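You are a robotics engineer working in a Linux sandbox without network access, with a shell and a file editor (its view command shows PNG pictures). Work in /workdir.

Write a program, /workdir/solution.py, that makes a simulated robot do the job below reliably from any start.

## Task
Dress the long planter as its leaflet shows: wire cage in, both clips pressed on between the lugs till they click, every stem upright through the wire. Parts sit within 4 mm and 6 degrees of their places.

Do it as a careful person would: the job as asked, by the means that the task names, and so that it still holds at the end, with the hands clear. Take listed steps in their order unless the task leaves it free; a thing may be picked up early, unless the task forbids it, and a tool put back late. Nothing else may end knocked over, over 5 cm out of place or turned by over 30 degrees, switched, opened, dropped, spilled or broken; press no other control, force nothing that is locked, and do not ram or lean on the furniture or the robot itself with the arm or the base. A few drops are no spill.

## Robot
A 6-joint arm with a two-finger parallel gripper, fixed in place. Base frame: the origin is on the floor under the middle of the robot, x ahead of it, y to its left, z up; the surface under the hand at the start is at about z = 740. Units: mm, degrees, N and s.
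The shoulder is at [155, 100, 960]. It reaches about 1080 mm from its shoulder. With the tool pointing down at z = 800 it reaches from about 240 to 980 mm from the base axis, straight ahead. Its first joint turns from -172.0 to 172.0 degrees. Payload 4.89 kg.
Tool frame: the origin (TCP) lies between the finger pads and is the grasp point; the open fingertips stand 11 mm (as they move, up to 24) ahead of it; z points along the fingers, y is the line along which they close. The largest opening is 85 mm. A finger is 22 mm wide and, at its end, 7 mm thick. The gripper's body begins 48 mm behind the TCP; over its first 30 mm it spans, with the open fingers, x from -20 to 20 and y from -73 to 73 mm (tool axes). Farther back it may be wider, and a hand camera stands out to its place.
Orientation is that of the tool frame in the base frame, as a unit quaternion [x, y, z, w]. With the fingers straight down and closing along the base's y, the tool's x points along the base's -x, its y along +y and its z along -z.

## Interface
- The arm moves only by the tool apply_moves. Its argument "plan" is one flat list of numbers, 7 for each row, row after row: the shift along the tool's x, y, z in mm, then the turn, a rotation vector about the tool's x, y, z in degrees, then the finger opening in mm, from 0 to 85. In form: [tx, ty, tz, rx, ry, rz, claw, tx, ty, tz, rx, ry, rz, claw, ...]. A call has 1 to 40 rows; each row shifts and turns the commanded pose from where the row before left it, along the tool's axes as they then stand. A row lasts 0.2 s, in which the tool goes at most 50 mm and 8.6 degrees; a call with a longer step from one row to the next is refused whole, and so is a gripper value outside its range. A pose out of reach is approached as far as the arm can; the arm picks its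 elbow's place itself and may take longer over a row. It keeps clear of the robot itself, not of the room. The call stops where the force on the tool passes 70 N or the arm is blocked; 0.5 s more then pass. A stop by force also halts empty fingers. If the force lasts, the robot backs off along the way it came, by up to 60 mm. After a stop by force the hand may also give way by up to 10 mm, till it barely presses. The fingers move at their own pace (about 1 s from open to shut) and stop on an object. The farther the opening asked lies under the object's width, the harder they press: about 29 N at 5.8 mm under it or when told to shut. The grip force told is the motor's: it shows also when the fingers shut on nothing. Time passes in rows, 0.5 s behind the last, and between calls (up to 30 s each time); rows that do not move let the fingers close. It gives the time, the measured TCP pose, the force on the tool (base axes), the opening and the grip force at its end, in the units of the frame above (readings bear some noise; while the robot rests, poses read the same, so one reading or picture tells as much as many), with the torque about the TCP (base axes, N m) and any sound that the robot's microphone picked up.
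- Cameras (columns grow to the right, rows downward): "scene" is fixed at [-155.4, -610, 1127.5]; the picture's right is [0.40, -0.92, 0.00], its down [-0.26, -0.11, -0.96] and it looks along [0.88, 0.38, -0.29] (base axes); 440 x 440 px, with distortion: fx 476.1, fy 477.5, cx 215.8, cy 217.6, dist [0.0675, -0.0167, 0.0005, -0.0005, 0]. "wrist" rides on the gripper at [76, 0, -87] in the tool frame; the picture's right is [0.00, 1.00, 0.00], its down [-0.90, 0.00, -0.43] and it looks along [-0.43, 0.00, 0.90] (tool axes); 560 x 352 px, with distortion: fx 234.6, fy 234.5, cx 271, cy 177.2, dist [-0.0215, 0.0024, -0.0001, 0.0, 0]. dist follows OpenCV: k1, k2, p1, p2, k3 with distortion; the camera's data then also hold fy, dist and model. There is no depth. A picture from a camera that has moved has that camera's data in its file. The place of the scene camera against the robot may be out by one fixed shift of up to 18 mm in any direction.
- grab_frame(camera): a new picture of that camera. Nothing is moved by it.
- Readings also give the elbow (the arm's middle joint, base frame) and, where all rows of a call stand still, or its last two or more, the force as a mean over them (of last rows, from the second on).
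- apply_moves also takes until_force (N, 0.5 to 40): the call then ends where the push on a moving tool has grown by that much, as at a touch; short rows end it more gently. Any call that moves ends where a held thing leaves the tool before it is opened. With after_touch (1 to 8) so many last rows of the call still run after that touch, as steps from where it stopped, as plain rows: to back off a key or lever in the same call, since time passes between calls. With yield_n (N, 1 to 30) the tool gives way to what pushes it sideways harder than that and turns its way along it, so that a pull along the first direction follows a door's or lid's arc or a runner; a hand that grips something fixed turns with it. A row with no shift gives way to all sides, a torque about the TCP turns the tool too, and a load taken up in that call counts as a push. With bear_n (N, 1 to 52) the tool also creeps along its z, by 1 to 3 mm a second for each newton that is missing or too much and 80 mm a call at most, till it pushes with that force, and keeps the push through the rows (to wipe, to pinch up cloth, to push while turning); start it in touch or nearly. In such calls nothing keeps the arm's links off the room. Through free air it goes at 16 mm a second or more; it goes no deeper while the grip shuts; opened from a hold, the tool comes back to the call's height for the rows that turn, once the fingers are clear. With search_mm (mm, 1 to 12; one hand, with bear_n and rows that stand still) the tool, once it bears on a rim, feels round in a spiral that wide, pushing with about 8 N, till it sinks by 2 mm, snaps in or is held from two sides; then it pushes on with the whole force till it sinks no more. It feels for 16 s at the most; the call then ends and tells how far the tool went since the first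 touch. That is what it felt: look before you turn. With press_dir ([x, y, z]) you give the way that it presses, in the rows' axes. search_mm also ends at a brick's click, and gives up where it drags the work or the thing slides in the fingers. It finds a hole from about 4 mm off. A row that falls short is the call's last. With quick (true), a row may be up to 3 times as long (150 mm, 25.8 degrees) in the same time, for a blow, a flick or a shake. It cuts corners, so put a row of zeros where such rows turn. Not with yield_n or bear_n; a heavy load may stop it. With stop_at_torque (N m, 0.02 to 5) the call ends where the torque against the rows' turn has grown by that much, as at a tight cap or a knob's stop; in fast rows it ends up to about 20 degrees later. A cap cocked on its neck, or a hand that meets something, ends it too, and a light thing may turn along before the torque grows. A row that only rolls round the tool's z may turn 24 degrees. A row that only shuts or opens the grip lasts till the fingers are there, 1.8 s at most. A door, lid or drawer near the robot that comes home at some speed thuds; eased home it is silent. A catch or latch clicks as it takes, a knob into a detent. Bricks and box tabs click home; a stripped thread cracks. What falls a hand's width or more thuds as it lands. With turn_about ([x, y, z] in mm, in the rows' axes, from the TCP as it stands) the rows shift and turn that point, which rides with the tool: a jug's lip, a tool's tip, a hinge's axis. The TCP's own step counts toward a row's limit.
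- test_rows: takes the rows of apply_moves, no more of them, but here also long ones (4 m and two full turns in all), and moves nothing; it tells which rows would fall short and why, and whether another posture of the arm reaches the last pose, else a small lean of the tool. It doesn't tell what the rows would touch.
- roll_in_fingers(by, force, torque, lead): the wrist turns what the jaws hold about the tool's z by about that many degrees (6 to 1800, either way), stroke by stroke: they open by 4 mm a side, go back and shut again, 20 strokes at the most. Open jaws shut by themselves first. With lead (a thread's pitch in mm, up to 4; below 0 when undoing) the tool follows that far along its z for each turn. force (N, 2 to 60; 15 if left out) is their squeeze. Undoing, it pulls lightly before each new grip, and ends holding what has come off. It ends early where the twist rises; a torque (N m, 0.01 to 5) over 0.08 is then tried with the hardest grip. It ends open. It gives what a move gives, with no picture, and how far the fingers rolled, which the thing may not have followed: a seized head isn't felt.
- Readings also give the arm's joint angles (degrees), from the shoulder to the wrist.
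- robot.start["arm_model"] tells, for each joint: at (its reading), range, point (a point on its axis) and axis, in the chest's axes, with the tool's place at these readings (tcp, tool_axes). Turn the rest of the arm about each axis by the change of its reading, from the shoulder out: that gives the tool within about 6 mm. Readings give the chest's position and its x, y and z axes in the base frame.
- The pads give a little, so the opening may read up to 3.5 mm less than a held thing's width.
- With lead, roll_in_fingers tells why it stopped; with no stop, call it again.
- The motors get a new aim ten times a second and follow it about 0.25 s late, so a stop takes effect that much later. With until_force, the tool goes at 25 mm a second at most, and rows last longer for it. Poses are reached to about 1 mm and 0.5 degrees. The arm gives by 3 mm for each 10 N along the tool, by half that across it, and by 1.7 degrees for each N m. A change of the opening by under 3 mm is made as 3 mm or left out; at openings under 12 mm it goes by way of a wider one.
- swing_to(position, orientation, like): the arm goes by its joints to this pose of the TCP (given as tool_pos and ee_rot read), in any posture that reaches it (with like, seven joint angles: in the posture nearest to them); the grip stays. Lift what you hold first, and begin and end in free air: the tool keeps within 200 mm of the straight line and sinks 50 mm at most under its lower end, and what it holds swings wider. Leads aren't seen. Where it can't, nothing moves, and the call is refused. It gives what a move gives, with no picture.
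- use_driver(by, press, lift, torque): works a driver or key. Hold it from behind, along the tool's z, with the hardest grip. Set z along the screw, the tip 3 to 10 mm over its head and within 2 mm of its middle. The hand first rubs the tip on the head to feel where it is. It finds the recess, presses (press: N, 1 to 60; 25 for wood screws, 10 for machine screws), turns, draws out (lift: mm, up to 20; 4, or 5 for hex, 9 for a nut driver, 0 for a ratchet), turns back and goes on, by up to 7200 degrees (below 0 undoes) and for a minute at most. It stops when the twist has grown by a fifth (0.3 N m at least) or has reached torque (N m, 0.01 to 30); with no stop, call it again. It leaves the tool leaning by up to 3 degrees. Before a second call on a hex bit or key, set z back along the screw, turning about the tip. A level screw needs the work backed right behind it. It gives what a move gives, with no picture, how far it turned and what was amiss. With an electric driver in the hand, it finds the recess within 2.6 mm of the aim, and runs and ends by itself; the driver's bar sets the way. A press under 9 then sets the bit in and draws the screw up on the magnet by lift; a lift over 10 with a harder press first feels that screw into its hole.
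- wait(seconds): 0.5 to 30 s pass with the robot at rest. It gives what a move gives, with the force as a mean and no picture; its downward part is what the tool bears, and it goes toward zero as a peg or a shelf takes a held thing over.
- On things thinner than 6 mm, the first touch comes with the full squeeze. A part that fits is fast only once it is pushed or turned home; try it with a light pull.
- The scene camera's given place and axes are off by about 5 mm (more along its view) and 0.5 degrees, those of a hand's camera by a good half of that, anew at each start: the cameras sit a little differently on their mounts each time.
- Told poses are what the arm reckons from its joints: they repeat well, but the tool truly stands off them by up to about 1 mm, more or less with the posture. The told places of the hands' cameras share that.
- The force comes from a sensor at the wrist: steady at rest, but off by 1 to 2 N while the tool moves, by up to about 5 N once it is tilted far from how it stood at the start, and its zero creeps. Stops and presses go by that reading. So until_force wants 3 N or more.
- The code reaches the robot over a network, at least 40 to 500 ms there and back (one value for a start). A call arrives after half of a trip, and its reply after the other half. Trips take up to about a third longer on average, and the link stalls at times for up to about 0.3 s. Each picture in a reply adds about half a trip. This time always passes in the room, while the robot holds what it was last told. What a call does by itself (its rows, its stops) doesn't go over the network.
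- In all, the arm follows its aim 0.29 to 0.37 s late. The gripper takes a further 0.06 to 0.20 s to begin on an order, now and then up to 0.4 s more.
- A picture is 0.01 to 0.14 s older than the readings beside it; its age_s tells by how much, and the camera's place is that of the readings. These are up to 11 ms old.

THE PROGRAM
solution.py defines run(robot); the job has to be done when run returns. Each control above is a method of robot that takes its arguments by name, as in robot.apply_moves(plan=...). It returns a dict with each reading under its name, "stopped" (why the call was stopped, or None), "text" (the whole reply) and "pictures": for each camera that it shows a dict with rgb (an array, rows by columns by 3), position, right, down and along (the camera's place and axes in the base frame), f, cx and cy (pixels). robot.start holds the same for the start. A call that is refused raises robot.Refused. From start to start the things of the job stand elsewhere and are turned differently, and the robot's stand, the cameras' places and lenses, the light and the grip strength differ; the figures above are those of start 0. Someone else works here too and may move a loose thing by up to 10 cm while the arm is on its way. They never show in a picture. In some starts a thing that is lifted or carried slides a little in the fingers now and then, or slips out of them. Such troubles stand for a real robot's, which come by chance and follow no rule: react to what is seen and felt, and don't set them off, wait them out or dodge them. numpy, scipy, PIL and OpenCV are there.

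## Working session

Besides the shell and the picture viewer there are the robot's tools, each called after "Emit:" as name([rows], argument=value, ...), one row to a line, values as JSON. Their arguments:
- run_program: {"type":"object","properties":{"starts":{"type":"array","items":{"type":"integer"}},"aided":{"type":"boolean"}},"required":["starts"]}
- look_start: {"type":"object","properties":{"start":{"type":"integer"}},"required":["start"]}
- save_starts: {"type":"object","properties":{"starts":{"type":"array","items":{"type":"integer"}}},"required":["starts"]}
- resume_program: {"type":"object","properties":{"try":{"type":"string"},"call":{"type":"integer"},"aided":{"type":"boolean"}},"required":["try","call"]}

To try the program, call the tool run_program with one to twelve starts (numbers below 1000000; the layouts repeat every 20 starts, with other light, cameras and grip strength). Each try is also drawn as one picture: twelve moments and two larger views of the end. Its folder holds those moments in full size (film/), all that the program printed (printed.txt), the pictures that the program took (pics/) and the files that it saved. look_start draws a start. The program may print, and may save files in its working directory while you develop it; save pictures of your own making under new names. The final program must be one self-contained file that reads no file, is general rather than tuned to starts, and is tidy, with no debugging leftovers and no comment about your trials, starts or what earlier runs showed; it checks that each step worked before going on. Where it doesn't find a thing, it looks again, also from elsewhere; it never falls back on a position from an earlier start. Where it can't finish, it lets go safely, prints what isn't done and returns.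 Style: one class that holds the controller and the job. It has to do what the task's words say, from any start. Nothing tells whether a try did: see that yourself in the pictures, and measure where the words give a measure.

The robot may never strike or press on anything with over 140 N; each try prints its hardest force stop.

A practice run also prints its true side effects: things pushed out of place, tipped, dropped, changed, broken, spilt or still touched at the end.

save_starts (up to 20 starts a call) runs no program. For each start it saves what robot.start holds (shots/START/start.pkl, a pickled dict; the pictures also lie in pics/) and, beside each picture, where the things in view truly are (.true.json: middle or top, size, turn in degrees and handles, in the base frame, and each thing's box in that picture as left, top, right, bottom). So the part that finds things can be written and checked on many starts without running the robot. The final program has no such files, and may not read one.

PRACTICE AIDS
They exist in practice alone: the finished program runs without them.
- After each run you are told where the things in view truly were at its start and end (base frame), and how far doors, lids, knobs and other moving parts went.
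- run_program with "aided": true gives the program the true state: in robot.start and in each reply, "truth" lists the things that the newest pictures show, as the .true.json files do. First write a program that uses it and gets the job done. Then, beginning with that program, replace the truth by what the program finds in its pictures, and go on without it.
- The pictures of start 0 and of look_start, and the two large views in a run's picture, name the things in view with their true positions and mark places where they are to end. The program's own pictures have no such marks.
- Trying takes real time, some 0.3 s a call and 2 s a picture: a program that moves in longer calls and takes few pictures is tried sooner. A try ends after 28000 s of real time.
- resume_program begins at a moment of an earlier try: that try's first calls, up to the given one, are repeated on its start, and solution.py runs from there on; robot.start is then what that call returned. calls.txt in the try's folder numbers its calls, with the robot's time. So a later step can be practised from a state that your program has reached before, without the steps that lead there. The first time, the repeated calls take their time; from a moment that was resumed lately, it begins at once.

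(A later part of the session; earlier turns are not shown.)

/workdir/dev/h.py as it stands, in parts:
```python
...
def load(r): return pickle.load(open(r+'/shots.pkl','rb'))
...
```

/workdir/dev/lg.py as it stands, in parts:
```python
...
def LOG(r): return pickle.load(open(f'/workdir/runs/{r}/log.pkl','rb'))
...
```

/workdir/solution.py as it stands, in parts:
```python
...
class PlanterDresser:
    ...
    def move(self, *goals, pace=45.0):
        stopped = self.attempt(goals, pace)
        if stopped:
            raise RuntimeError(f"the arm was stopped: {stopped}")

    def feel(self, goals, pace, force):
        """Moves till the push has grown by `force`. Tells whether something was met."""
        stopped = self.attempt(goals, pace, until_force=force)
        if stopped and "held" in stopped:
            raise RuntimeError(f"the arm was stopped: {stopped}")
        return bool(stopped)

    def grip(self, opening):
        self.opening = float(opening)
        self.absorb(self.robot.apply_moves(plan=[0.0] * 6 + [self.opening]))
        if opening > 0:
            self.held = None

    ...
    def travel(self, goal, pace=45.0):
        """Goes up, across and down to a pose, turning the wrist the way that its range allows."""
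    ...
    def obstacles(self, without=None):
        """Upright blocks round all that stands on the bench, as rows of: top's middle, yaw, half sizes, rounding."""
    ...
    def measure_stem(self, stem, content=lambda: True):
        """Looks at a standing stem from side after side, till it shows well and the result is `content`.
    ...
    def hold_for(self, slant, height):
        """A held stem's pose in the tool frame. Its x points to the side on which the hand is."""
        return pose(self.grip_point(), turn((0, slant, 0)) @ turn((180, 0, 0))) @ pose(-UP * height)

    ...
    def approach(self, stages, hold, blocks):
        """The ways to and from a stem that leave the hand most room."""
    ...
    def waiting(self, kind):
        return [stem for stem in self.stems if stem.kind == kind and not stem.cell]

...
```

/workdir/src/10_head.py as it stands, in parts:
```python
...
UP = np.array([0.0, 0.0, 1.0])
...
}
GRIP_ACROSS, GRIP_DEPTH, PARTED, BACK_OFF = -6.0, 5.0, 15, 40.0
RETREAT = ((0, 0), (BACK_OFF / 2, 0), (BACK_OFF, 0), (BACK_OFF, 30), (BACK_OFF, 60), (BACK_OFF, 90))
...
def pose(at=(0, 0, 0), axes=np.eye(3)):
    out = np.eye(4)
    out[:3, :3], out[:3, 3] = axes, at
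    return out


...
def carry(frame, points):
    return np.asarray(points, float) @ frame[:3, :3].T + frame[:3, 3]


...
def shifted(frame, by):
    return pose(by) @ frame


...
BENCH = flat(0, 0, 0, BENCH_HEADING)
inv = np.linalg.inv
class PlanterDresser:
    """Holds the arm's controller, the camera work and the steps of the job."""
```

```bash
cd /workdir && cat src/70_fit.py src/80_plant.py src/90_run.py dev/wrap.py
```

```text
    # ------------------------------------------------------------------ the cage and the clips

    def sightings(self, name):
        """Likely places of a part on the bench, from one overview after another."""
        part = OUTLINES[name]
        for overview in self.overviews():
            for score, frame in self.search_outline(overview, part.layer, part.half, BENCH_Z + part.top, part.contrast, 4):
                if score > part.rough and (name != "clip" or not self.over_planter(frame[:3, 3])):
                    yield facing_away(frame)

    def find(self, name, match, expected=None):
        """Looks for a part where it is expected, then all over the bench. Gives its pose and a view from close by."""
        for frame in itertools.chain([] if expected is None else [expected], self.sightings(name)):
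            view = self.look(carry(frame, UP * OUTLINES[name].top), BENCH_HEADING, 0)
            fitted, score = self.fit_flat(match, [view], frame, 8, 3)
            print("find", name, "%.2f %.1f" % (score, distance(fitted, frame)))  # debug
            if score > OUTLINES[name].sure:
                return fitted, view
        raise RuntimeError(f"the {name} is not to be found")

    def learn_camera(self):
        """Calibrates the camera on the cage."""
        for cage in self.sightings("cage"):
            views = [self.look(carry(cage, UP * CAGE_DECKS[1]), BENCH_HEADING + roll, slant, 250)
                     for roll, slant in ((0, 0), (0, -20), (-90, 10), (0, 40), (90, 10))]
            cage = self.calibrate(views, cage)
            if min(self.cage_match([view], cage, 0.7) for view in views) > OUTLINES["cage"].sure:
                self.spare = cage
                return
            self.mount_error = np.eye(4)
        raise RuntimeError("the cage is not to be found")

    def locate_planter(self):
        """Finds the planter anew, and with it all that is in it."""
        before = self.planter
        self.planter, view = self.find("planter", self.planter_match, before)
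        if self.cage is not None:
            moved = self.planter @ inv(before)
            self.cage = self.fit_flat(self.cage_match, [view], moved @ self.cage, 4, 1.5)[0]
            for stem in self.stems:
                stem.pose = moved @ stem.pose if stem.cell else stem.pose

    def cage_in_place(self, views):
        """Whether the pictures show the cage where it was in the planter. Refines its pose."""
        cage, score = self.fit_flat(self.cage_match, views, self.cage)
        there = score > 0.08 and distance(cage, self.cage) < 2.5
        print("[%.2f %.1f]" % (score, distance(cage, self.cage)), end=" ")  # debug
        if there:
            self.cage = cage
        return there

    def pick_up(self, name, match, frame, tool, width):
        """Takes a part with the tool at this pose, after a last look at it."""
        self.opening = width + 18
        self.travel(shifted(tool, UP * 80))
        if match([self.snap()], frame, 1.2) < OUTLINES[name].sure:
            raise RuntimeError(f"the {name} has moved")
        if self.feel([tool], 20, 6):
            raise RuntimeError(f"something is in the way of the {name}")
        hold = inv(self.tool) @ frame
        self.grip(0)
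        if abs(self.gap - width) > 4:
            raise RuntimeError(f"the fingers missed the {name}")
        self.held = SimpleNamespace(hold=hold, underside=[corner for corner, _ in rectangle(OUTLINES[name].half, 0)], home=frame)

    def bring(self, frame):
        """The tool's pose that brings the held thing to this one."""
        return frame @ inv(self.held.hold)

    def height_over(self, frame):
        return (inv(frame) @ self.tool @ self.held.hold)[2, 3]

    def let_go(self):
        self.grip(min(self.gap + 15, 85))
        self.move(self.tool @ pose(-UP * 25), pace=15)
        self.move(shifted(self.tool, UP * 55))

    def gauge_cage(self, view):
        """Finds how the cage hangs in the fingers."""
        grip = pose(UP * HANDLE_TOP)
        start = self.tool @ self.held.hold @ grip

        def match(step, blur):
            return self.cage_match([view], start @ nudge(step) @ inv(grip), blur)

        trials = itertools.product([0], (-4, 0, 4), (0, -4, -8), np.arange(-12, 13, 2), np.arange(-12, 13, 2), [0])
        step = np.array(max(trials, key=lambda trial: match(trial, 1.5)), float)
        for blur in (1.5, 0.7):
            step = step + self.climb(lambda s: 100 * match(step + s, blur), (1, 1, 1, 0.5, 0.5, 0.5))
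        print("cage hold", step, "%.2f" % match(step, 0.7))  # debug
        if match(step, 0.7) < 0.2 or np.abs(step[3:]).max() > 14:
            raise RuntimeError("the cage hangs askew")
        self.held.hold = inv(self.tool) @ start @ nudge(step) @ inv(grip)

    def set_cage(self):
        """Sets the cage in the middle of the planter. Its place on the bench serves as a free spot from then on."""
        self.locate_planter()
        self.spare = self.find("cage", self.cage_match, self.spare)[0]
        self.pick_up("cage", self.cage_match, self.spare, self.spare @ pointing_down(UP * CAGE_GRIP, 90), CAGE_WIDTH)
        seat = self.planter @ pose(UP * PLANTER_FLOOR)
        self.travel(self.bring(shifted(seat, UP * (PLANTER_RIM + 22))))
        for _ in range(4):
            view = self.snap()
            planter, score = self.fit_flat(self.planter_match, [view], self.planter)
            print("planter %.2f %.1f" % (score, distance(planter, self.planter)))  # debug
            if score < 0.45 or distance(planter, self.planter) > 2.5:
                raise RuntimeError("the planter has moved")
            self.gauge_cage(view)
            self.move(self.bring(shifted(seat, UP * (PLANTER_RIM + 4))), pace=15)
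            if not self.feel([self.bring(shifted(seat, UP * 5))], 4, 4):
                self.feel([self.bring(shifted(seat, -UP * 3))], 1, 4)
            print("cage z %.1f" % self.height_over(seat))  # debug
            if self.height_over(seat) < 2:
                break
            self.move(self.bring(shifted(seat, UP * (PLANTER_RIM + 22))), pace=15)
        else:
            raise RuntimeError("the cage does not go in")
        self.let_go()
        self.cage = seat
        self.locate_planter()
        if self.cage_match([self.snap()], self.cage, 0.7) < 0.12:
            raise RuntimeError("the cage does not sit in the planter")
        print("cage", (inv(self.planter) @ self.cage)[:3, 3])  # debug

    def take_clip(self):
        """Takes a clip by its block, lengthwise, from the side that leaves the hand more room."""
        def tool_for(frame):
            return frame @ pointing_down(UP * CLIP_GRIP, 90, 20) @ pose(-UP * (self.fingertip(CLIP_WIDTH) - 3))

        def worth(frame):
            room = self.clearance(tool_for(frame), self.hand_points(round(CLIP_WIDTH) + 18), self.obstacles())
            return min(room, 10) - abs(self.roll_of(tool_for(frame))) / 100 - 99 * (not self.in_reach(tool_for(frame)))

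        clip = self.find("clip", self.clip_match)[0]
        clip = max((clip, clip @ flat(0, 0, 0, 180)), key=worth)
        self.pick_up("clip", self.clip_match, clip, tool_for(clip), CLIP_WIDTH)

    def set_clip(self, side):
        """Feels a clip in between its lugs and presses it home."""
        self.locate_planter()
        self.take_clip()
        seat = self.planter @ flat(side * CLIP_X, 0, CLIP_SEAT, -90 * side)
        self.travel(self.bring(shifted(seat, UP * 30)))
        if not self.cage_in_place([self.snap()]):
            raise RuntimeError("the planter has moved")
        clicks = self.clicks
        for x, y in ((0, 0), (0, 1.4), (0, -1.4), (0, 2.8), (0, -2.8), (1.5, 0), (-1.5, 0)):
            self.move(self.bring(seat @ pose((x, y, 16))), pace=10)
            self.feel([self.bring(seat @ pose((x, y, -3)))], 1, 4)
            print("clip", x, y, "%.1f" % self.height_over(seat), end=" ")  # debug
            if self.height_over(seat) < 4:
                break
        else:
            raise RuntimeError("the clip does not go in between the lugs")
        for force in (28, 40):
            if self.clicks == clicks:
                self.feel([shifted(self.tool, -UP * 20)], 1, force)
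                print("pressed", self.clicks - clicks, "%.1f" % self.height_over(seat), np.array(self.reply["force"]))  # debug
        # A clip that resists a light pull is home, though its click was not heard.
        pressed = self.tool
        if self.clicks == clicks:
            if not self.feel([shifted(pressed, UP * 20)], 1, 3):
                raise RuntimeError("the clip does not click")
            self.move(pressed, pace=2)
        self.let_go()
        self.clipped.append(side)

    # ------------------------------------------------------------------ planting

    def survey_stems(self):
        """Finds the stems that wait at either end of the planter. While some are lacking, it looks again from elsewhere."""
        self.stems = [stem for stem in self.stems if stem.cell]
        for swing, end in itertools.product((0, 20, -20), (1, -1)):
            middle = carry(BENCH, (np.mean(BENCH_X) + 15, np.mean(BENCH_Y) + 220 * end, 860))
            views = [self.look(middle, BENCH_HEADING + end * (roll + swing), slant, 290)
                     for roll, slant in ((10, 40), (50, 45), (90, 50))]
            for stem in sorted(self.stems_in(views, middle), key=lambda stem: -stem.score):
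                if all(distance(stem.pose @ pose(UP * 80), other.pose @ pose(UP * 80)) > 25 for other in self.stems):
                    self.stems.append(stem)
            if all(sum(stem.kind == kind for stem in self.stems) >= len(cells) for kind, cells in LEAFLET):
                break
        print("stems", "".join(stem.kind[0] for stem in self.stems))  # debug

    def note_stands(self):
        """Takes the stands to lie round the feet of the stems at either end."""
        for end in (1, -1):
            feet = [stem.pose[:2, 3] for stem in self.stems if end * (inv(self.planter) @ stem.pose)[0, 3] > 0]
            if feet:
                centre, size, yaw = cv2.minAreaRect(np.float32(feet))
                self.stands.append((*centre, BENCH_Z + STAND_TOP, np.radians(yaw), *(np.array(size) / 2 + STAND_MARGIN), 0))

    def waiting(self, kind):
        return [stem for stem in self.stems if stem.kind == kind and not stem.cell]

    def next_stem(self, kind, cell):
        """A waiting stem of this kind, freshly measured, and the grasp for it."""
        for _ in range(2):
            if self.waiting(kind):
                stem, grasp = self.choose(self.waiting(kind), cell)
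                if self.measure_stem(stem):
                    return stem, grasp
            self.survey_stems()
        raise RuntimeError(f"no {kind} stem is to be found")

    def take_stem(self, stem, grasp):
        """Takes a stem by its shaft and draws it out."""
        way = self.way_for(self.drawn_out(stem), self.hold_for(*grasp), stem)
        print(stem.kind[0], grasp[0], "room %.0f" % way.room, end=" ")  # debug
        stem.missed.append(grasp)
        self.opening = PARTED
        self.travel(way.leaving[-1])
        if self.feel(way.leaving[-2:1:-1], 20, 6):
            raise RuntimeError("something is in the way of the stem")
        shaft = carry(stem.pose, np.arange(grasp[1] - 20, grasp[1])[:, None] * UP)
        rating = self.shaft_rating(self.snap(), shaft, stem.pose[:3, 2], 1.5).mean()
        print("pre %.2f" % rating, end=" ")  # debug
        if not self.feel(way.leaving[1::-1], 4, 6):
            hold = inv(self.tool) @ standing(stem.pose[:3, 3], stem.pose[:3, 2], way.side)
            self.grip(0)
            if abs(self.gap - STEM_WIDTH) < 2:
                stem.missed.pop()
                self.stems = [other for other in self.stems if other is not stem]
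                self.held = SimpleNamespace(hold=hold, underside=[(0, 0, 0)], home=None,
                                            grip=carry(hold, UP * grasp[1]) * (1, 0, 1))
                self.move(*way.carrying[1:], pace=15)
                return
        print("gap", self.gap)  # debug
        self.grip(PARTED)
        self.move(*way.leaving[1:], pace=15)
        raise RuntimeError("the fingers missed the stem")

    def foot_rating(self, view, feet, grip):
        """How much the picture looks like the dark end of a shaft that runs from the grip to each of these feet."""
        axes = unit(grip - feet)
        points = feet[..., None, :] + axes[..., None, :] * np.arange(4, 30, 3)[:, None]
        reach = self.project(view, points)[1] * (STEM_RADIUS + 1) + 1
        left, on, right = self.across(view, "red", 1.5, points, axes[..., None, :], reach)
        pixels = self.project(view, feet)[0]
        way = unit(self.project(view, feet + axes)[0] - pixels)
        beyond, within = self.sample(view, "red", 1.0, np.stack([pixels - way, pixels + way]))
        return np.mean((left + right) / 2 - on, -1) + beyond - within

    def gauge_stem(self):
        """Finds the held stem's foot: how low it is by a touch on the free spot, and where from a picture."""
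        spot = self.spare @ pose((0, -25, 0))
        over = self.way_for([spot @ pose(UP * 20)], self.held.hold).carrying[0]
        self.travel(over)
        if not self.feel([shifted(over, -UP * 14)], 4, 3) and not self.feel([shifted(over, -UP * 40)], 0.6, 3):
            raise RuntimeError("the stem is not in the fingers")
        before = self.held.hold
        touched = self.tool @ before
        touched[2, 3] = BENCH_Z - 0.4
        foot = carry(inv(self.tool), touched[:3, 3])
        self.move(shifted(self.tool, UP * 10), pace=5)
        view, grip = self.snap(), carry(self.tool, self.held.grip)
        level = flat(*carry(self.tool, foot), bearing(self.tool[:3, 1]))
        feet = carry(level, np.dstack([*np.mgrid[-6:6.1:0.25, -40:40.1:0.25], np.zeros((49, 321))]))
        ratings = self.foot_rating(view, feet, grip)
        best = np.unravel_index(ratings.argmax(), ratings.shape)
        axis = unit(grip - feet[best])
        self.held.hold = inv(self.tool) @ standing(feet[best], axis, bearing((self.tool @ before)[:3, 0]))
        print("gauge %.1f" % ratings[best], (inv(before) @ self.held.hold)[:3, 3], end=" ")  # debug
        if ratings[best] < 0.3:
            raise RuntimeError("the stem's foot is not to be seen")

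    def set_stem(self, stem, cell):
        """Lets the held stem down through its cell without touching the wire, and lets go just over the floor."""
        for tries in range(4):
            self.gauge_stem()
            way = self.way_for(self.let_in(cell), self.held.hold)
            self.travel(way.carrying[-1])
            if not self.cage_in_place([self.snap()]) and not tries:
                self.locate_planter()
                continue
            carrying, leaving = self.ways(self.let_in(cell), self.held.hold, way.side)
            if not self.feel(carrying[-2:0:-1] + [shifted(carrying[0], UP * 4)], 3, 4):
                self.feel([shifted(carrying[0], UP * 0.3)], 0.6, 3)
            height = self.height_over(self.cage)
            print("room %.0f" % way.room, (inv(self.cage) @ self.tool @ self.held.hold)[:3, 3] - (inv(self.cage) @ self.at_rest(cell))[:3, 3], end=" ")  # debug
            if height < 5:
                self.grip(PARTED)
                stem.pose, stem.cell = self.at_rest(cell, 3.0), cell
                self.stems.append(stem)
                self.move(*leaving[1:], pace=15)
                return
            self.move(*[tool for tool in carrying if tool[2, 3] > self.tool[2, 3] + 3], pace=10)
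        raise RuntimeError("the stem does not go through the wire")

    def stands_well(self, stem):
        """Whether a planted stem is seen upright in its cell."""
        def well():
            foot = (inv(self.cage) @ stem.pose)[:2, 3]
            return np.linalg.norm(foot - stem.cell) < MOST_OFF and tilt(stem.pose) < MOST_TILT

        views = self.measure_stem(stem, well)
        if not views:
            self.stems = [other for other in self.stems if other is not stem]
            raise RuntimeError("the stem is not in its cell")
        self.cage_in_place(views)
        print("=>", stem.kind[0], len(views), (inv(self.cage) @ stem.pose)[:2, 3] - stem.cell, "%.1f" % tilt(stem.pose), well())  # debug
        return well()

    def plant(self, kind, cell):
        """Sees to it that a stem stands well in the cell: sets one in, or takes it out and sets it anew."""
        stem = next((stem for stem in self.stems if stem.cell == cell), None)
        if stem and self.stands_well(stem):
            return
        stem, grasp = self.choose([stem], cell) if stem else self.next_stem(kind, cell)
        self.take_stem(stem, grasp)
        self.set_stem(stem, cell)
        if not self.stands_well(stem):
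            raise RuntimeError("the stem stands askew")

    # ------------------------------------------------------------------ the job

    def put_down(self):
        """Frees the hand: a part goes back to where it was taken, and a stem is laid on the free spot."""
        if self.held and self.gap > 2:
            home = self.held.home
            if home is None:
                home = self.spare @ pose((-70, 0, STEM_RADIUS), turn((0, 81, 0)) @ turn(UP * 180))
            self.travel(self.bring(shifted(home, UP * 30)))
            self.feel([self.bring(shifted(home, -UP * 5))], 2, 3)
        if self.opening == 0:
            self.let_go()

    def persist(self, name, step, *arguments):
        """Tries a step till it has worked, a few times at most. Tells whether it has."""
        for _ in range(4):
            try:
                step(*arguments)
                return True
            except (RuntimeError, self.robot.Refused) as trouble:
                print(f"{name}: {trouble}")
                self.put_down()
        return False

    def places(self):
        """The kinds and cells in the leaflet's order, from the end nearer to the easel, while there is most room."""
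        side = np.sign(heading(BENCH_HEADING) @ self.planter[:3, 0]) or 1.0
        return [(kind, (side * x + 0.0, y)) for kind, cells in LEAFLET for x, y in cells]

    def run(self):
        if not (self.persist("camera", self.learn_camera) and self.persist("cage", self.set_cage)):
            return
        self.survey_stems()
        self.note_stands()
        for side in (1, -1):
            if not self.persist("clip", self.set_clip, side):
                return
        self.locate_planter()
        places = self.places()
        for kind, cell in places:
            if not self.persist(kind, self.plant, kind, cell):
                return
        for kind, cell in places:
            self.persist(kind, self.plant, kind, cell)
        self.look(carry(self.planter, UP * 100), BENCH_HEADING, 0, 300)


def run(robot):
    PlanterDresser(robot).run()


import pickle, sys, traceback
class Spy:
    def __init__(s, robot):
        s.r = robot; s.start = robot.start; s.Refused = robot.Refused; s.log = []; s.job = None
    def __getattr__(s, name):
        def call(**k):
            d = getattr(s.r, name)(**k)
            f = sys._getframe(1); names = []
            while f and f.f_code.co_name != 'run': names.append(f.f_code.co_name); f = f.f_back
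            e = {x: d.get(x) for x in ('stopped', 'time_s', 'tool_pos', 'ee_rot', 'force', 'wrist_torque', 'finger_gap', 'truth')}
            e.update(n=len(s.log) + 1, call=name, where='<'.join(names), heard=[x for x in d['text'].split('\n') if 'heard' in x], opts={a: b for a, b in k.items() if a != 'plan'})
            j = s.job
            if j: e['state'] = pickle.dumps({k: getattr(j, k) for k in 'mount_error planter cage spare stems stands clipped tool gap opening held'.split()})
            s.log.append(e)
            return d
        return call
def run(robot):
    np.set_printoptions(suppress=True, precision=1, linewidth=200)
    spy = Spy(robot); job = PlanterDresser(spy); spy.job = job
    try: job.run()
    except Exception: print(traceback.format_exc()[-700:])
    finally: pickle.dump(spy.log, open('log.pkl', 'wb'))
```

```bash
cd /workdir && cat dev/lg.py dev/hist.py dev/ts.py dev/t18.py dev/h.py; cat shots/0/pics/*wrist*.true.json | head -c 3000
```

```text
exec(open('/workdir/dev/h.py').read())
import json
from PIL import Image
@functools.cache
def LOG(r): return pickle.load(open(f'/workdir/runs/{r}/log.pkl','rb'))
def toolof(e): return pose(e['tool_pos'],Rotation.from_quat(e['ee_rot']).as_matrix())
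def pic(r,n):
    fs=sorted(glob.glob(f'/workdir/runs/{r}/pics/*_wrist.png'),key=lambda f:int(f.split('/')[-1].split('_')[0])); ns=[e['n'] for e in LOG(r) if e['call']=='grab_frame']
    f=fs[len(fs)-len(ns)+ns.index(n)]
    d=json.load(open(f[:-3]+'json')); d['rgb']=np.array(Image.open(f).convert('RGB')); return d
def state(e):
    j=blank(); j.wires=j.cage_wires(); j.__dict__.update(pickle.loads(e['state'])); return j
def sheet(ims,cols,path='/workdir/v/a.png'):
    ims=list(ims); ims+= [np.zeros_like(ims[0])]*(-len(ims)%cols)
    cv2.imwrite(path,np.vstack([np.hstack(ims[i:i+cols]) for i in range(0,len(ims),cols)]))
def label(im,t):
    im=np.ascontiguousarray(im); cv2.putText(im,t,(4,14),0,.5,(0,255,255),1,cv2.LINE_AA); return im
def show(items,sc=1,cols=3,crop=None):
    o=[]
    for r,n in items:
        im=pic(r,n)['rgb'][...,::-1]
        if crop: im=im[crop[1]:crop[3],crop[0]:crop[2]]
        o.append(label(cv2.resize(im,None,fx=sc,fy=sc,interpolation=cv2.INTER_CUBIC),f'{r} {n}'))
    sheet(o,cols)
def dump(r,a=0,b=9999,what=None):
    for e in LOG(r):
        if a<=e['n']<=b:
            o='%3d %-38s'%(e['n'],e['where'].replace('attempt<','').replace('move<','')[:38])
            if e['tool_pos']:
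                T=toolof(e); o+=' uvz %6.1f %6.1f %6.1f r%4.0f s%3.0f F%s g%.1f %s %s'%(*carry(inv(BENCH),T[:3,3]),PlanterDresser.roll_of(T),180-tilt(T),np.round(e['force']).astype(int),e['finger_gap'],(e['stopped'] or '')[:60],''.join(e['heard']))
            if what and e['truth']:
                o+=' '+' '.join('%s y%d t%d'%(np.round(carry(inv(BENCH),t['centre'])).astype(int),t['yaw'],t['tilt']) for t in e['truth'] if what in t['name'])
            print(o)
if __name__=='__main__' and len(sys.argv)>1 and sys.argv[0].endswith('lg.py'):
    a=sys.argv
    if a[1]=='d': dump(a[2],int(a[3]),int(a[4]),a[5] if len(a)>5 else None)
    if a[1]=='s': show([(x.split(':')[0],int(n)) for x in a[2].split() for n in x.split(':')[1].split(',')],float(a[3]),int(a[4]),eval(a[5]) if len(a)>5 else None)
exec(open('/workdir/dev/lg.py').read())
def changes(r,thr=1.9,names=None):
    """prints every change of a thing not in the hand"""
    last={}; tool=None
    for e in LOG(r):
        if e['tool_pos']: tool=toolof(e); tm=e['time_s']
        if not e['truth']: continue
        o=''
        for i,t in enumerate(e['truth']):
            c=np.array(t['centre']); k=(i,t['name'])
            if k in last:
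                d=c-last[k][0]
                if (np.linalg.norm(d)>thr or abs(t['tilt']-last[k][1])>1.5):
                    near=np.linalg.norm(c-tool[:3,3])<125 and e['opts'].get('x',0)==0 and pickle.loads(e['state'])['opening']==0
                    if not near and (names is None or any(n in t['name'] for n in names)): o+=' %s%d%s t%d>%d'%(t['name'].split()[1][0],i,np.round(d@BENCH[:3,:3]).astype(int),last[k][1],t['tilt'])
                    last[k]=(c,t['tilt'])
            else: last[k]=(c,t['tilt'])
        if o: print(e['n'],'%.0fs'%tm,e['where'].replace('attempt<','')[:30],o[:200])
def final(r):
    e=[e for e in LOG(r) if e['truth'] and len(e['truth'])>14][-1]; p=tr(e,'planter')[0]; P=facing_away(flat(*p['centre'][:2],740,p['yaw']))
    cells=[(k,c) for k,cs in LEAFLET for c in cs]; o=[]
    for t in e['truth']:
        for k in HEADS:
            if k in t['name']:
                q=carry(inv(P),t['centre']); c=min([c for kk,c in cells if kk==k],key=lambda c:np.linalg.norm(q[:2]-c)); d=q[:2]-c
                foot=np.linalg.norm(d)-HEADS[k][-1][0]/2*np.sin(np.radians(t['tilt']))
                o.append('%s(%.0f,%.0f)t%d f%.0f'%(k[0],*d,t['tilt'],foot))
    c=tr(e,'cage')[0]; print(r,'cage',carry(inv(P),c['centre']),' '.join(o))
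if __name__=='__main__' and sys.argv[0].endswith('hist.py'):
    for r in sys.argv[2:]:
        if 'c' in sys.argv[1]: print('==',r); changes(r)
        if 'f' in sys.argv[1]: final(r)
exec(open('/workdir/dev/hist.py').read())
def series(r,a=0):
    L=LOG(r); last={}
    e=[e for e in L if e['truth'] and len(e['truth'])>14][-1]; p=tr(e,'planter')[0]; P=facing_away(flat(*p['centre'][:2],740,p['yaw']))
    for e in L:
        if not e['truth'] or e['n']<a: continue
        o=''
        for i,t in enumerate(e['truth']):
            q=carry(inv(P),t['centre'])
            if 'cage' in t['name'] or (abs(q[0])<125 and abs(q[1])<55 and q[2]<112 and any(k in t['name'] for k in HEADS)):
                k=(i,t['name']); v=(tuple(t['centre']),t['tilt'])
                if last.get(k)!=v: o+=' %s%d(%.0f,%.0f,%.0f)t%s'%(t['name'].split()[1][0],i,*q,t['tilt'])
                last[k]=v
        if o: print(e['n'],e['where'].replace('attempt<','')[:22],o)
series(sys.argv[1],int(sys.argv[2]))
exec(open('/workdir/dev/t14.py').read())
def why(j,tool,gap,without=None):
    B=j.obstacles(without); P=j.hand_points(round(gap)); out=[]
    W=np.vstack([carry(tool,P)]+[q+60*AROUND for q in j.wrist(tool)[0]]); L=carry(inv(tool),W)
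    for i,(x,y,z,yaw,a,b,r) in enumerate(B):
        n=W-(x,y,z); al=np.abs(n[:,0]*np.cos(yaw)+n[:,1]*np.sin(yaw))-a; ac=np.abs(n[:,1]*np.cos(yaw)-n[:,0]*np.sin(yaw))-b
        d=outside(outside(al,ac)-r,n[:,2]); k=d.argmin(); out.append((d[k],np.round(carry(inv(BENCH),(x,y,z))),r,np.round(L[k])))
    o=min(out,key=lambda o:o[0]); return 'furn %.0f blk %.0f %s r%.0f hand %s'%(j.clearance(tool,P,[]),*o)
rng=np.random.default_rng(0)
for s in map(int,sys.argv[1].split(',')):
    j,T=world(s,rng); print(s,[(t['name'].split()[1],t['size']) for t in T if 'sprig' in t['name']])
    print([(w.kind[0],*np.int32(carry(inv(BENCH),w.pose[:3,3])[:2]).tolist()) for w in j.waiting])
    j.waiting=[w for w in j.waiting if w.kind not in('dahlia','orange')]
    st=min([w for w in j.waiting if w.kind=='sprig'],key=lambda w:carry(inv(BENCH),w.pose[:3,3])[1])
    for sl,h in eval(sys.argv[2]):
        g=j.grasp(sl,h); w=j.approach(j.drawn_out(st),g,20,j.obstacles(st))
        if w.room>-90: print(' ',sl,h,'%.0f'%w.room,wrap(w.side+45),why(j,w.leaving[0],20,st),'|',why(j,w.leaving[2],20,st))
import sys,glob,pickle,time,os
sys.path.insert(0,'/workdir/dev')
src=''.join(open(f).read() for f in sorted(glob.glob('/workdir/src/*.py')))
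exec(compile(src,'sol','exec'),globals())
np.set_printoptions(suppress=True,precision=2,linewidth=200)
def load(r): return pickle.load(open(r+'/shots.pkl','rb'))
def blank():
    j=PlanterDresser.__new__(PlanterDresser); j.mount_error=np.eye(4); j.clipped=[]; j.stands=[]; j.stems=[]; j.held=None; return j
def tr(p,n): return [t for t in p['truth'] if n in t['name']]
def err(F,t): return np.r_[F[:2,3]-t['centre'][:2],wrap(bearing(F[:3,0])-t['yaw'],180)]
SS=(1,2,3,4,5,6,8,9,11,13,15,19)
def draw(j,view,rgb,pts,sc=3,col=(0,0,255)):
    im=cv2.resize(np.ascontiguousarray(rgb[...,::-1]),None,fx=sc,fy=sc,interpolation=cv2.INTER_CUBIC) if rgb.shape[1]==560 else rgb
    for q in j.project(view,pts)[0].reshape(-1,2): cv2.circle(im,tuple(np.int32(((q+.5)*sc-.5)*16)),12,col,-1,cv2.LINE_AA,4)
    return im
{"time_s": 0.0, "things": [{"name": "long planter", "centre": [653.0, -328.0, 783.0], "size": [270.0, 130.0, 87.0], "yaw": -149.0, "tilt": 0, "foot_top_z": [740.0, 827.0], "box": [119, 150, 250, 280]}, {"name": "wire cage", "centre": [509.0, -208.0, 790.0], "size": [246.0, 101.0, 100.0], "yaw": -135.0, "tilt": 0, "foot_top_z": [740.0, 840.0], "box": [172, 83, 312, 216]}, {"name": "tall pink dahlia", "centre": [722.0, -39.0, 845.0], "size": [49.0, 47.0, 199.0], "yaw": -136.0, "tilt": 3, "foot_top_z": [744.0, 946.0], "box": [324, 257, 354, 313]}, {"name": "tall orange ranunculus", "centre": [767.0, -86.0, 833.0], "size": [37.0, 39.0, 175.0], "yaw": -136.0, "tilt": 3, "foot_top_z": [745.0, 922.0], "box": [298, 272, 321, 316]}, {"name": "tall orange ranunculus", "centre": [429.0, -480.0, 833.0], "size": [37.0, 39.0, 175.0], "yaw": -137.0, "tilt": 3, "foot_top_z": [745.0, 922.0], "box": [0, 109, 93, 146]}, {"name": "tall green sprig", "centre": [814.0, -135.0, 845.0], "size": [33.0, 32.0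, 199.0], "yaw": -136.0, "tilt": 3, "foot_top_z": [745.0, 946.0], "box": [277, 271, 292, 342]}, {"name": "tall green sprig", "centre": [476.0, -530.0, 845.0], "size": [33.0, 32.0, 199.0], "yaw": -137.0, "tilt": 3, "foot_top_z": [745.0, 946.0], "box": [-21, 134, 76, 175]}, {"name": "short white ranunculus", "centre": [785.0, -189.0, 819.0], "size": [35.0, 36.0, 145.0], "yaw": -136.0, "tilt": 3, "foot_top_z": [745.0, 893.0], "box": [246, 262, 265, 308]}, {"name": "short white ranunculus", "centre": [533.0, -502.0, 819.0], "size": [35.0, 36.0, 145.0], "yaw": -137.0, "tilt": 3, "foot_top_z": [745.0, 893.0], "box": [37, 164, 99, 202]}, {"name": "short white ranunculus", "centre": [744.0, -148.0, 819.0], "size": [35.0, 36.0, 145.0], "yaw": -136.0, "tilt": 3, "foot_top_z": [745.0, 893.0], "box": [267, 250, 286, 294]}, {"name": "short white ranunculus", "centre": [493.0, -459.0, 819.0], "size": [35.0, 36.0, 145.0], "yaw": -137.0, "tilt": 3, "foot_top_z": [745.0, 893.0], "box": [54, 144, 115, 179]}, {"name": "short red rose", "centre": [704.0, -105.0, 813.0], "size": [36.0, 36.0, 135.0], "yaw": -136.0, "tilt": 3, "foot_top_z": [745.0, 882.0], "box": [289, 236, 311, 275]}, {"name": "short red rose", "centre": [453.0, -417.0, 813.0], "size": [36.0, 36.0, 135.0], "yaw": -137.0, "tilt": 3, "foot_top_z": [745.0, 882.0], "box": [81, 122, 132, 152]}, {"name": "short red rose", "centre": [663.0, -64.0, 813.0], "size": [36.0, 36.0, 135.0], "yaw": -136.0, "tilt": 3, "foot_top_z": [745.0, 882.0], "box": [313, 221, 336, 259]}, {"name": "short red rose", "centre": [414.0, -375.0, 813.0], "size": [36.0, 36.0, 135.0], "yaw": -137.0, "tilt": 3, "foot_top_z": [745.0, 882.0], "box": [101, 93, 151, 126]}, {"name": "rim clip", "centre": [626.0, -17.0, 756.0], "size": [14.0, 131.0, 33.0], "yaw": -42.0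, "tilt": 0, "foot_top_z": [740.0, 773.0], "box": [314, 177, 356, 217]}]}
```

View /workdir/start0/pics/000_scene.png

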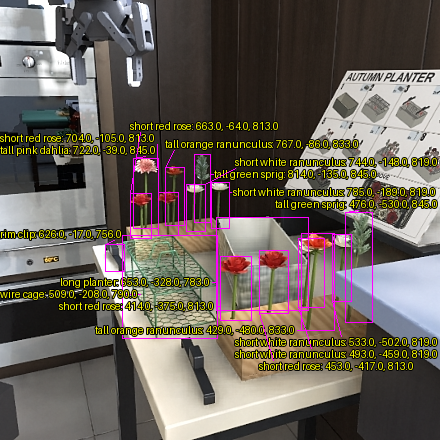

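```bash
cd /workdir && cat runs/016_start0/printed.txt | cut -c1-200 | head -40; python3 - <<'E'
exec(open('/workdir/dev/lg.py').read())
L=LOG('016_start0')
prev=None
for e in L:
    w=e['where'].split('<')
    k=[x for x in w if x in('take_stem','set_stem','measure_stem','set_clip','set_cage')]
    k=k[-1] if k else None
    if k!=prev: print(e['n'],k,end='; ')
    prev=k
E
head -5 runs/016_start0/calls.txt; cat dev/t14.py; cat dev/t11.py
```

```text
find planter 0.66 2.2
find cage 0.38 0.1
planter 0.55 0.6
cage hold [ 0.8 -0.4  0.4 -0.1  0.2  0. ] 0.48
cage z 1.6
find planter 0.73 0.4
cage [-0.2  0.1  5.5]
stems sdowrwrowswrr
find planter 0.73 0.2
find clip 0.66 0.7
[0.28 0.4] clip 0 0 1.0 pressed 1 -0.4 [ 0.9 -0.5  0.8]
find planter 0.72 0.2
find clip 0.65 5.3
[0.48 0.2] clip 0 0 1.2 pressed 1 0.0 [-3.8 -1.1  3.5]
find planter 0.84 0.8
d 45 room 21 pre 0.46 gauge 1.3 [-0.3  1.5  0.6] [0.35 0.5] room 19 [ 0.5 -0.9  0.5] [0.16 0.4] => d 5 [ 5.9 -1.6] 7.4 False
dahlia: the stem stands askew
[0.17 0.2] => d 5 [ 5.6 -1.5] 7.4 False
d 45 room 20 pre 0.63 gauge 1.3 [-0.5  1.8  0.4] [0.34 0.4] room 13 [1.5 0.2 1.2] [0.16 0.5] => d 5 [ 2.6 -4.2] 7.0 False
dahlia: the stem stands askew
[0.14 0.3] => d 5 [ 2.4 -4.2] 7.0 False
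d 45 room 20 pre 0.58 gauge 1.3 [-0.5  0.2  0.2] [0.35 0.1] room 13 [-0.5 -0.3  0.6] [0.16 0.3] => d 5 [-3.3 -3.7] 7.8 False
dahlia: the stem stands askew
[0.14 0.3] => d 5 [-3.2 -3.4] 7.7 False
d 45 room 16 pre 0.73 gauge 1.3 [ 0.5 -0.3  0.1] [0.34 0.4] room 14 [ 0.2 -0.6  0.7] [0.16 0.2] => d 5 [ 1.9 -5.8] 7.6 False
dahlia: the stem stands askew
13 set_cage; 34 None; 46 set_clip; 82 None; 84 measure_stem; 88 take_stem; 94 set_stem; 105 measure_stem; 125 take_stem; 131 set_stem; 142 measure_stem; 162 take_stem; 168 set_stem; 179 measure_stem; 199 take_stem; 205 set_stem; 216 measure_stem; 1 2.4 s apply_moves
2 2.7 s grab_frame
3 5.7 s apply_moves
4 6.0 s grab_frame
5 8.0 s apply_moves
exec(open('/workdir/dev/h.py').read())
import json
def things(s):
    T={}
    for f in glob.glob(f'/workdir/shots/{s}/pics/*.true.json'):
        d=json.load(open(f)); d=d if isinstance(d,list) else d.get('things',d)
        for t in d: T[t['name'],tuple(t['centre'])]=t
    return list(T.values())
def world(s,rng):
    T=things(s); j=blank(); j.planted={}
    p=[t for t in T if 'planter' in t['name']][0]; j.planter=flat(*p['centre'][:2],740,p['yaw']); j.cage=j.planter@pose(UP*6)
    j.waiting=[]
    for t in T:
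        for k in HEADS:
            if k in t['name']:
                ax=unit(UP+.052*heading(rng.uniform(0,360))); j.waiting.append(SimpleNamespace(kind=k,pose=standing(np.array([*t['centre'][:2],745])-ax*[1,1,0]*HEADS[k][-1][0]/2,ax,0)))
    j.stands=[]
    for sg in (1,-1):
        feet=np.float32([w.pose[:2,3] for w in j.waiting if sg*(carry(inv(BENCH),w.pose[:3,3])[1]-220)>0])
        c,sz,a=cv2.minAreaRect(feet); j.stands.append((*c,786,np.radians(a),sz[0]/2+19,sz[1]/2+19,0))
    return j,T
if __name__=='__main__' and sys.argv[0].endswith('t14.py'):
  rng=np.random.default_rng(0)
  for s in range(20):
    j,T=world(s,rng); B=j.obstacles()
    for t in T:
        if 'clip' in t['name']:
            F=flat(*t['centre'][:2],740,t['yaw']+90); o=''
            for face in (0,180):
                for p in (0,-15,-30,-40,-50,-60):
                    tool=F@pointing_down(UP*25,face,p)@pose(-UP*15)
                    o+='%4.0f%s'%(j.clearance(tool,j.hand_points(24),B),' ' if j.in_reach(tool) else 'x')
                o+=' r%4.0f|'%j.roll_of(tool)
            print('%2d'%s,np.round(carry(inv(BENCH),F[:3,3])[:2]),o)
exec(open('/workdir/dev/t14.py').read())
rng=np.random.default_rng(0)
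for s in map(int,sys.argv[1].split(',')):
    j,T=world(s,rng); t0=time.time(); py=bearing(j.planter[:3,0])
    o=''
    for i,(k,cell) in enumerate([(k,c) for k,cs in LEAFLET for c in j.cells_in_turn(cs)]):
        st,g,rooms=j.choose(k,cell)
        a=j.approach(j.drawn_out(st),g,g.opening,j.obstacles(st)).side
        j.waiting=[w for w in j.waiting if w is not st]
        b=j.approach(j.let_in(cell),g,g.width+LET_GO,j.obstacles()).side; st.pose=j.in_cell(cell,90 if cell[1]>0 else -90,1.2,3.1); j.planted[i]=st
        if min(rooms)<5: o+=' %d%s%s%.0f:%.0f/%.0f(%d,%d)'%(i,k[0],'H' if g.by_head else 'S',180-tilt(g.hold),*rooms,wrap(a+45),wrap(b-py))
    print(s,'%.0fs'%(time.time()-t0),'u%d y%d'%(carry(inv(BENCH),j.planter[:3,3])[0],wrap(py+135)),o,flush=True)
```

```bash
cd /workdir && sed -i 's/GRIP_ACROSS, GRIP_DEPTH, PARTED, BACK_OFF = -6.0, 5.0, 15, 40.0/GRIP_ACROSS, GRIP_DEPTH, PARTED, BACK_OFF = -6.0, 5.0, 15, 60.0/' src/10_head.py && cat > dev/e5.py <<'E'


import pickle
def run(robot):
    np.set_printoptions(suppress=True, precision=1, linewidth=200)
    j = PlanterDresser(robot)
    L = pickle.load(open('/workdir/runs/016_start0/log.pkl', 'rb'))
    st = pickle.loads(L[83]['state']); st.pop('tool'); j.__dict__.update(st)
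    def truth(stem):
        c = [t for t in j.reply['truth'] if stem.kind in t['name']]
        t = min(c, key=lambda t: np.linalg.norm(np.array(t['centre'][:2]) - stem.pose[:2, 3]))
        return np.array([*t['centre'], t['tilt']])
    stem = max(j.waiting('sprig'), key=lambda s: carry(inv(BENCH), s.pose[:3, 3])[1])
    for slant, h0 in ((55, 118), (45, 106), (35, 92), (65, 126)):
        j.measure_stem(stem)
        way = j.approach([stem.pose, stem.pose @ pose(UP * 40)], j.hold_for(slant, h0), j.obstacles(stem))
        print(slant, 'room', way.room)
        if way.room < 1: continue
        j.opening = 15
        j.travel(way.leaving[-1]); j.feel(way.leaving[-2::-1], 10, 6)
        t0 = truth(stem); o = ''
        for up in range(3, 46, 3):
            j.move(shifted(way.leaving[0], stem.pose[:3, 2] * up), pace=3)
            d = truth(stem) - t0; o += ' %d:%s' % (h0 + up, ','.join('%d' % x for x in d))
            if abs(d[2]) >= 3: break
        print(o)
        j.move(way.leaving[0], pace=3); j.move(*way.leaving[1:], pace=15)
E
cat src/*.py dev/e5.py > solution.py
```

```text
(no output)
```

Emit:
resume_program(try="016_start0", call=83, aided=true)

```text
start 0: the program ran to its end; ended at 340 s after 74 calls; force stops 0; side effects: none; picture: runs/017_start0/film.png
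truly, at the start (base frame, mm): long planter middle [653.0, -328.0, 783.0], turned -149.0 degrees; wire cage middle [509.0, -208.0, 790.0], turned -135.0 degrees; tall pink dahlia middle [722.0, -39.0, 845.0], turned -136.0 degrees; tall orange ranunculus middle [767.0, -86.0, 833.0], turned -136.0 degrees; tall orange ranunculus middle [429.0, -480.0, 833.0], turned -137.0 degrees; tall green sprig middle [814.0, -135.0, 845.0], turned -136.0 degrees; tall green sprig middle [476.0, -530.0, 845.0], turned -137.0 degrees; short white ranunculus middle [785.0, -189.0, 819.0], turned -136.0 degrees; short white ranunculus middle [533.0, -502.0, 819.0], turned -137.0 degrees; short white ranunculus middle [744.0, -148.0, 819.0], turned -136.0 degrees; short white ranunculus middle [493.0, -459.0, 819.0], turned -137.0 degrees; short red rose middle [704.0, -105.0, 813.0], turned -136.0 degrees; short red rose middle [453.0, -417.0, 813.0], turned -137.0 degrees; short red rose middle [663.0, -64.0, 813.0], turned -136.0 degrees; short red rose middle [414.0, -375.0, 813.0], turned -137.0 degrees; rim clip middle [626.0, -17.0, 756.0], turned -42.0 degrees
truly, at the end (base frame, mm): long planter middle [653.0, -328.0, 783.0], turned -149.0 degrees; wire cage middle [654.0, -328.0, 796.0], turned -149.0 degrees; tall pink dahlia middle [722.0, -39.0, 845.0], turned -136.0 degrees; tall orange ranunculus middle [767.0, -86.0, 833.0], turned -136.0 degrees; tall orange ranunculus middle [429.0, -480.0, 833.0], turned -137.0 degrees; tall green sprig middle [809.0, -131.0, 845.0], turned -159.0 degrees; tall green sprig middle [476.0, -530.0, 845.0], turned -137.0 degrees; short white ranunculus middle [785.0, -189.0, 819.0], turned -136.0 degrees; short white ranunculus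 middle [533.0, -502.0, 819.0], turned -137.0 degrees; short white ranunculus middle [744.0, -148.0, 819.0], turned -136.0 degrees; short white ranunculus middle [493.0, -459.0, 819.0], turned -137.0 degrees; short red rose middle [704.0, -105.0, 813.0], turned -136.0 degrees; short red rose middle [453.0, -417.0, 813.0], turned -137.0 degrees; short red rose middle [663.0, -64.0, 813.0], turned -136.0 degrees; short red rose middle [414.0, -375.0, 813.0], turned -137.0 degrees; rim clip middle [563.0, -381.0, 831.0], turned -150.0 degrees
55 room 11.711047015993152
 121:0,0,0,0 124:0,0,0,0 127:0,0,0,0 130:0,0,0,0 133:0,0,0,0 136:0,0,0,0 139:-1,1,0,-1 142:-2,1,2,-1 145:-2,1,4,-1
45 room 14.87290076283795
 109:0,0,0,0 112:0,0,0,0 115:0,0,0,0 118:0,0,0,0 121:0,0,0,0 124:0,0,0,0 127:0,0,0,0 130:0,0,0,0 133:0,0,0,0 136:0,0,0,0 139:-1,1,0,0 142:-1,1,2,0 145:-1,0,4,1
35 room 23.96468690808107
 95:0,0,0,0 98:0,0,0,0 101:0,0,0,0 104:0,0,0,0 107:0,0,0,0 110:0,0,0,0 113:0,0,0,0 116:0,0,0,0 119:0,0,0,0 122:0,0,0,0 125:0,0,0,0 128:0,0,0,0 131:0,0,0,0 134:-1,1,0,0 137:-2,2,0,1
65 room 9.831043050521679
 129:0,0,0,0 132:0,0,0,0 135:0,0,0,0 138:0,0,0,0 141:0,0,3,0
```

```bash
cd /workdir && cat > dev/e5.py <<'E'


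import pickle
def run(robot):
    np.set_printoptions(suppress=True, precision=1, linewidth=200)
    j = PlanterDresser(robot)
    L = pickle.load(open('/workdir/runs/016_start0/log.pkl', 'rb'))
    st = pickle.loads(L[83]['state']); st.pop('tool'); j.__dict__.update(st)
    def truth(stem):
        c = [t for t in j.reply['truth'] if stem.kind in t['name']]
        t = min(c, key=lambda t: np.linalg.norm(np.array(t['centre'][:2]) - stem.pose[:2, 3]))
        return np.array([*t['centre'], t['tilt'], t['yaw']])
    for kind, slant, h0 in (('sprig', 45, 117), ('sprig', 35, 111), ('dahlia', 45, 127), ('orange', 45, 122), ('white', 45, 103), ('red', 50, 92)):
        ss = [s for s in j.waiting(kind)]
        stem = max(ss, key=lambda s: j.approach([s.pose, s.pose @ pose(UP * 30)], j.hold_for(slant, h0), j.obstacles(s)).room)
        j.measure_stem(stem)
        way = j.approach([stem.pose, stem.pose @ pose(UP * 30)], j.hold_for(slant, h0), j.obstacles(stem))
        print(kind, slant, 'room %.0f' % way.room)
        if way.room < 1: continue
        j.opening = 15
        j.travel(way.leaving[-1]); j.feel(way.leaving[-2::-1], 10, 6)
        o = ''
        for up in range(0, 31, 3):
            t0 = truth(stem)
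            j.move(shifted(way.leaving[0], stem.pose[:3, 2] * up), pace=3)
            d = truth(stem) - t0
            j.grip(0); g = j.gap; e = truth(stem) - t0; j.grip(15)
            o += ' %d:%s|%.1f|%s' % (h0 + up, ','.join('%d' % x for x in d) if d.any() else '', g, ','.join('%d' % x for x in e) if e.any() else '')
            if abs(d[2]) >= 2 or g > 8: break
        print(o)
        j.move(way.leaving[0], pace=3); j.move(*way.leaving[1:], pace=15)
E
cat src/*.py dev/e5.py > solution.py
```

```text
(no output)
```

Emit:
resume_program(try="016_start0", call=83, aided=true)

```text
start 0: the program ran to its end; ended at 583 s after 219 calls; force stops 0; side effects: none; picture: runs/018_start0/film.png
truly, at the start (base frame, mm): long planter middle [653.0, -328.0, 783.0], turned -149.0 degrees; wire cage middle [509.0, -208.0, 790.0], turned -135.0 degrees; tall pink dahlia middle [722.0, -39.0, 845.0], turned -136.0 degrees; tall orange ranunculus middle [767.0, -86.0, 833.0], turned -136.0 degrees; tall orange ranunculus middle [429.0, -480.0, 833.0], turned -137.0 degrees; tall green sprig middle [814.0, -135.0, 845.0], turned -136.0 degrees; tall green sprig middle [476.0, -530.0, 845.0], turned -137.0 degrees; short white ranunculus middle [785.0, -189.0, 819.0], turned -136.0 degrees; short white ranunculus middle [533.0, -502.0, 819.0], turned -137.0 degrees; short white ranunculus middle [744.0, -148.0, 819.0], turned -136.0 degrees; short white ranunculus middle [493.0, -459.0, 819.0], turned -137.0 degrees; short red rose middle [704.0, -105.0, 813.0], turned -136.0 degrees; short red rose middle [453.0, -417.0, 813.0], turned -137.0 degrees; short red rose middle [663.0, -64.0, 813.0], turned -136.0 degrees; short red rose middle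 [414.0, -375.0, 813.0], turned -137.0 degrees; rim clip middle [626.0, -17.0, 756.0], turned -42.0 degrees
truly, at the end (base frame, mm): long planter middle [653.0, -328.0, 783.0], turned -149.0 degrees; wire cage middle [654.0, -328.0, 796.0], turned -149.0 degrees; tall pink dahlia middle [728.0, -50.0, 845.0], turned -135.0 degrees; tall orange ranunculus middle [773.0, -96.0, 833.0], turned -116.0 degrees; tall orange ranunculus middle [429.0, -481.0, 833.0], turned -136.0 degrees; tall green sprig middle [816.0, -140.0, 845.0], turned -165.0 degrees; tall green sprig middle [476.0, -530.0, 845.0], turned -136.0 degrees; short white ranunculus middle [795.0, -196.0, 819.0], turned -153.0 degrees; short white ranunculus middle [533.0, -502.0, 819.0], turned -136.0 degrees; short white ranunculus middle [752.0, -158.0, 819.0], turned -135.0 degrees; short white ranunculus middle [493.0, -460.0, 819.0], turned -136.0 degrees; short red rose middle [711.0, -116.0, 813.0], turned -135.0 degrees; short red rose middle [453.0, -418.0, 813.0], turned -136.0 degrees; short red rose middle [670.0, -76.0, 813.0], turned -135.0 degrees; short red rose middle [413.0, -375.0, 813.0], turned -125.0 degrees; rim clip middle [563.0, -381.0, 831.0], turned -150.0 degrees
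sprig 45 room 16
 117:|4.8|-1,1,0,-1,0 120:|4.8|0,1,0,0,0 123:|4.8|-1,1,0,-1,0 126:|4.8|0,1,0,0,0 129:|5.4|0,0,0,0,-2 132:|5.4|0,0,0,0,-5 135:|6.1|-1,0,0,0,-8 138:|6.1|-1,-1,1,0,0 141:0,0,1,-1,1|6.1|-2,-3,3,0,10 144:1,-1,0,0,1|0.0|-1,-8,3,1,0 147:-1,0,3,0,0|0.0|-3,3,3,0,9
sprig 35 room 20
 111:|4.8|0,0,0,0,1 114:|4.8|-1,1,0,-1,0 117:|4.8|0,0,1,0,0 120:|4.8|0,1,0,0,0 123:|5.1|0,0,1,0,-11 126:|5.4|0,1,0,0,0 129:|5.4|0,1,0,0,0 132:|5.4|-1,1,1,0,-6 135:0,0,0,0,3|6.5|-1,0,0,0,0 138:0,1,0,1,2|6.5|0,-2,1,0,-3 141:1,-1,1,-1,7|6.5|0,-4,1,-1,-3
dahlia 45 room 21
 127:|5.1|0,0,0,0,1 130:|5.1|0,0,0,0,1 133:|5.1| 136:|5.1| 139:|5.1|-1,0,0,0,0 142:|5.1| 145:|5.1|-1,0,0,0,1 148:|5.1|0,0,0,0,-2 151:|5.1|-1,-2,1,0,-10 154:1,0,0,0,-1|5.1|2,-1,1,0,-11 157:1,0,0,0,2|5.1|1,-2,1,0,-10
orange 45 room 12
 122:|4.8|0,0,0,0,1 125:|4.8| 128:|4.8| 131:|4.8|0,0,0,0,1 134:|4.8| 137:0,0,0,0,-1|5.1|0,-1,1,0,24 140:|4.8|-1,-1,1,0,10 143:0,-1,2,1,-1|4.8|0,-2,3,2,9
white 45 room 2
 103:44,-38,0,0,-1|0.0|42,-36,0,-1,-20 106:|0.0| 109:|0.0| 112:|0.0| 115:|0.0| 118:|0.0| 121:|0.0| 124:|0.0| 127:|0.0|41,-35,3,0,-18 130:|0.0|41,-35,5,0,-18 133:|0.0|42,-35,8,0,-19
red 50 room 29
 92:|5.1|-1,0,0,0,0 95:|5.1|-1,0,0,0,-1 98:|5.1| 101:|5.1| 104:0,0,2,0,-1|5.1|0,-1,3,0,-7
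```

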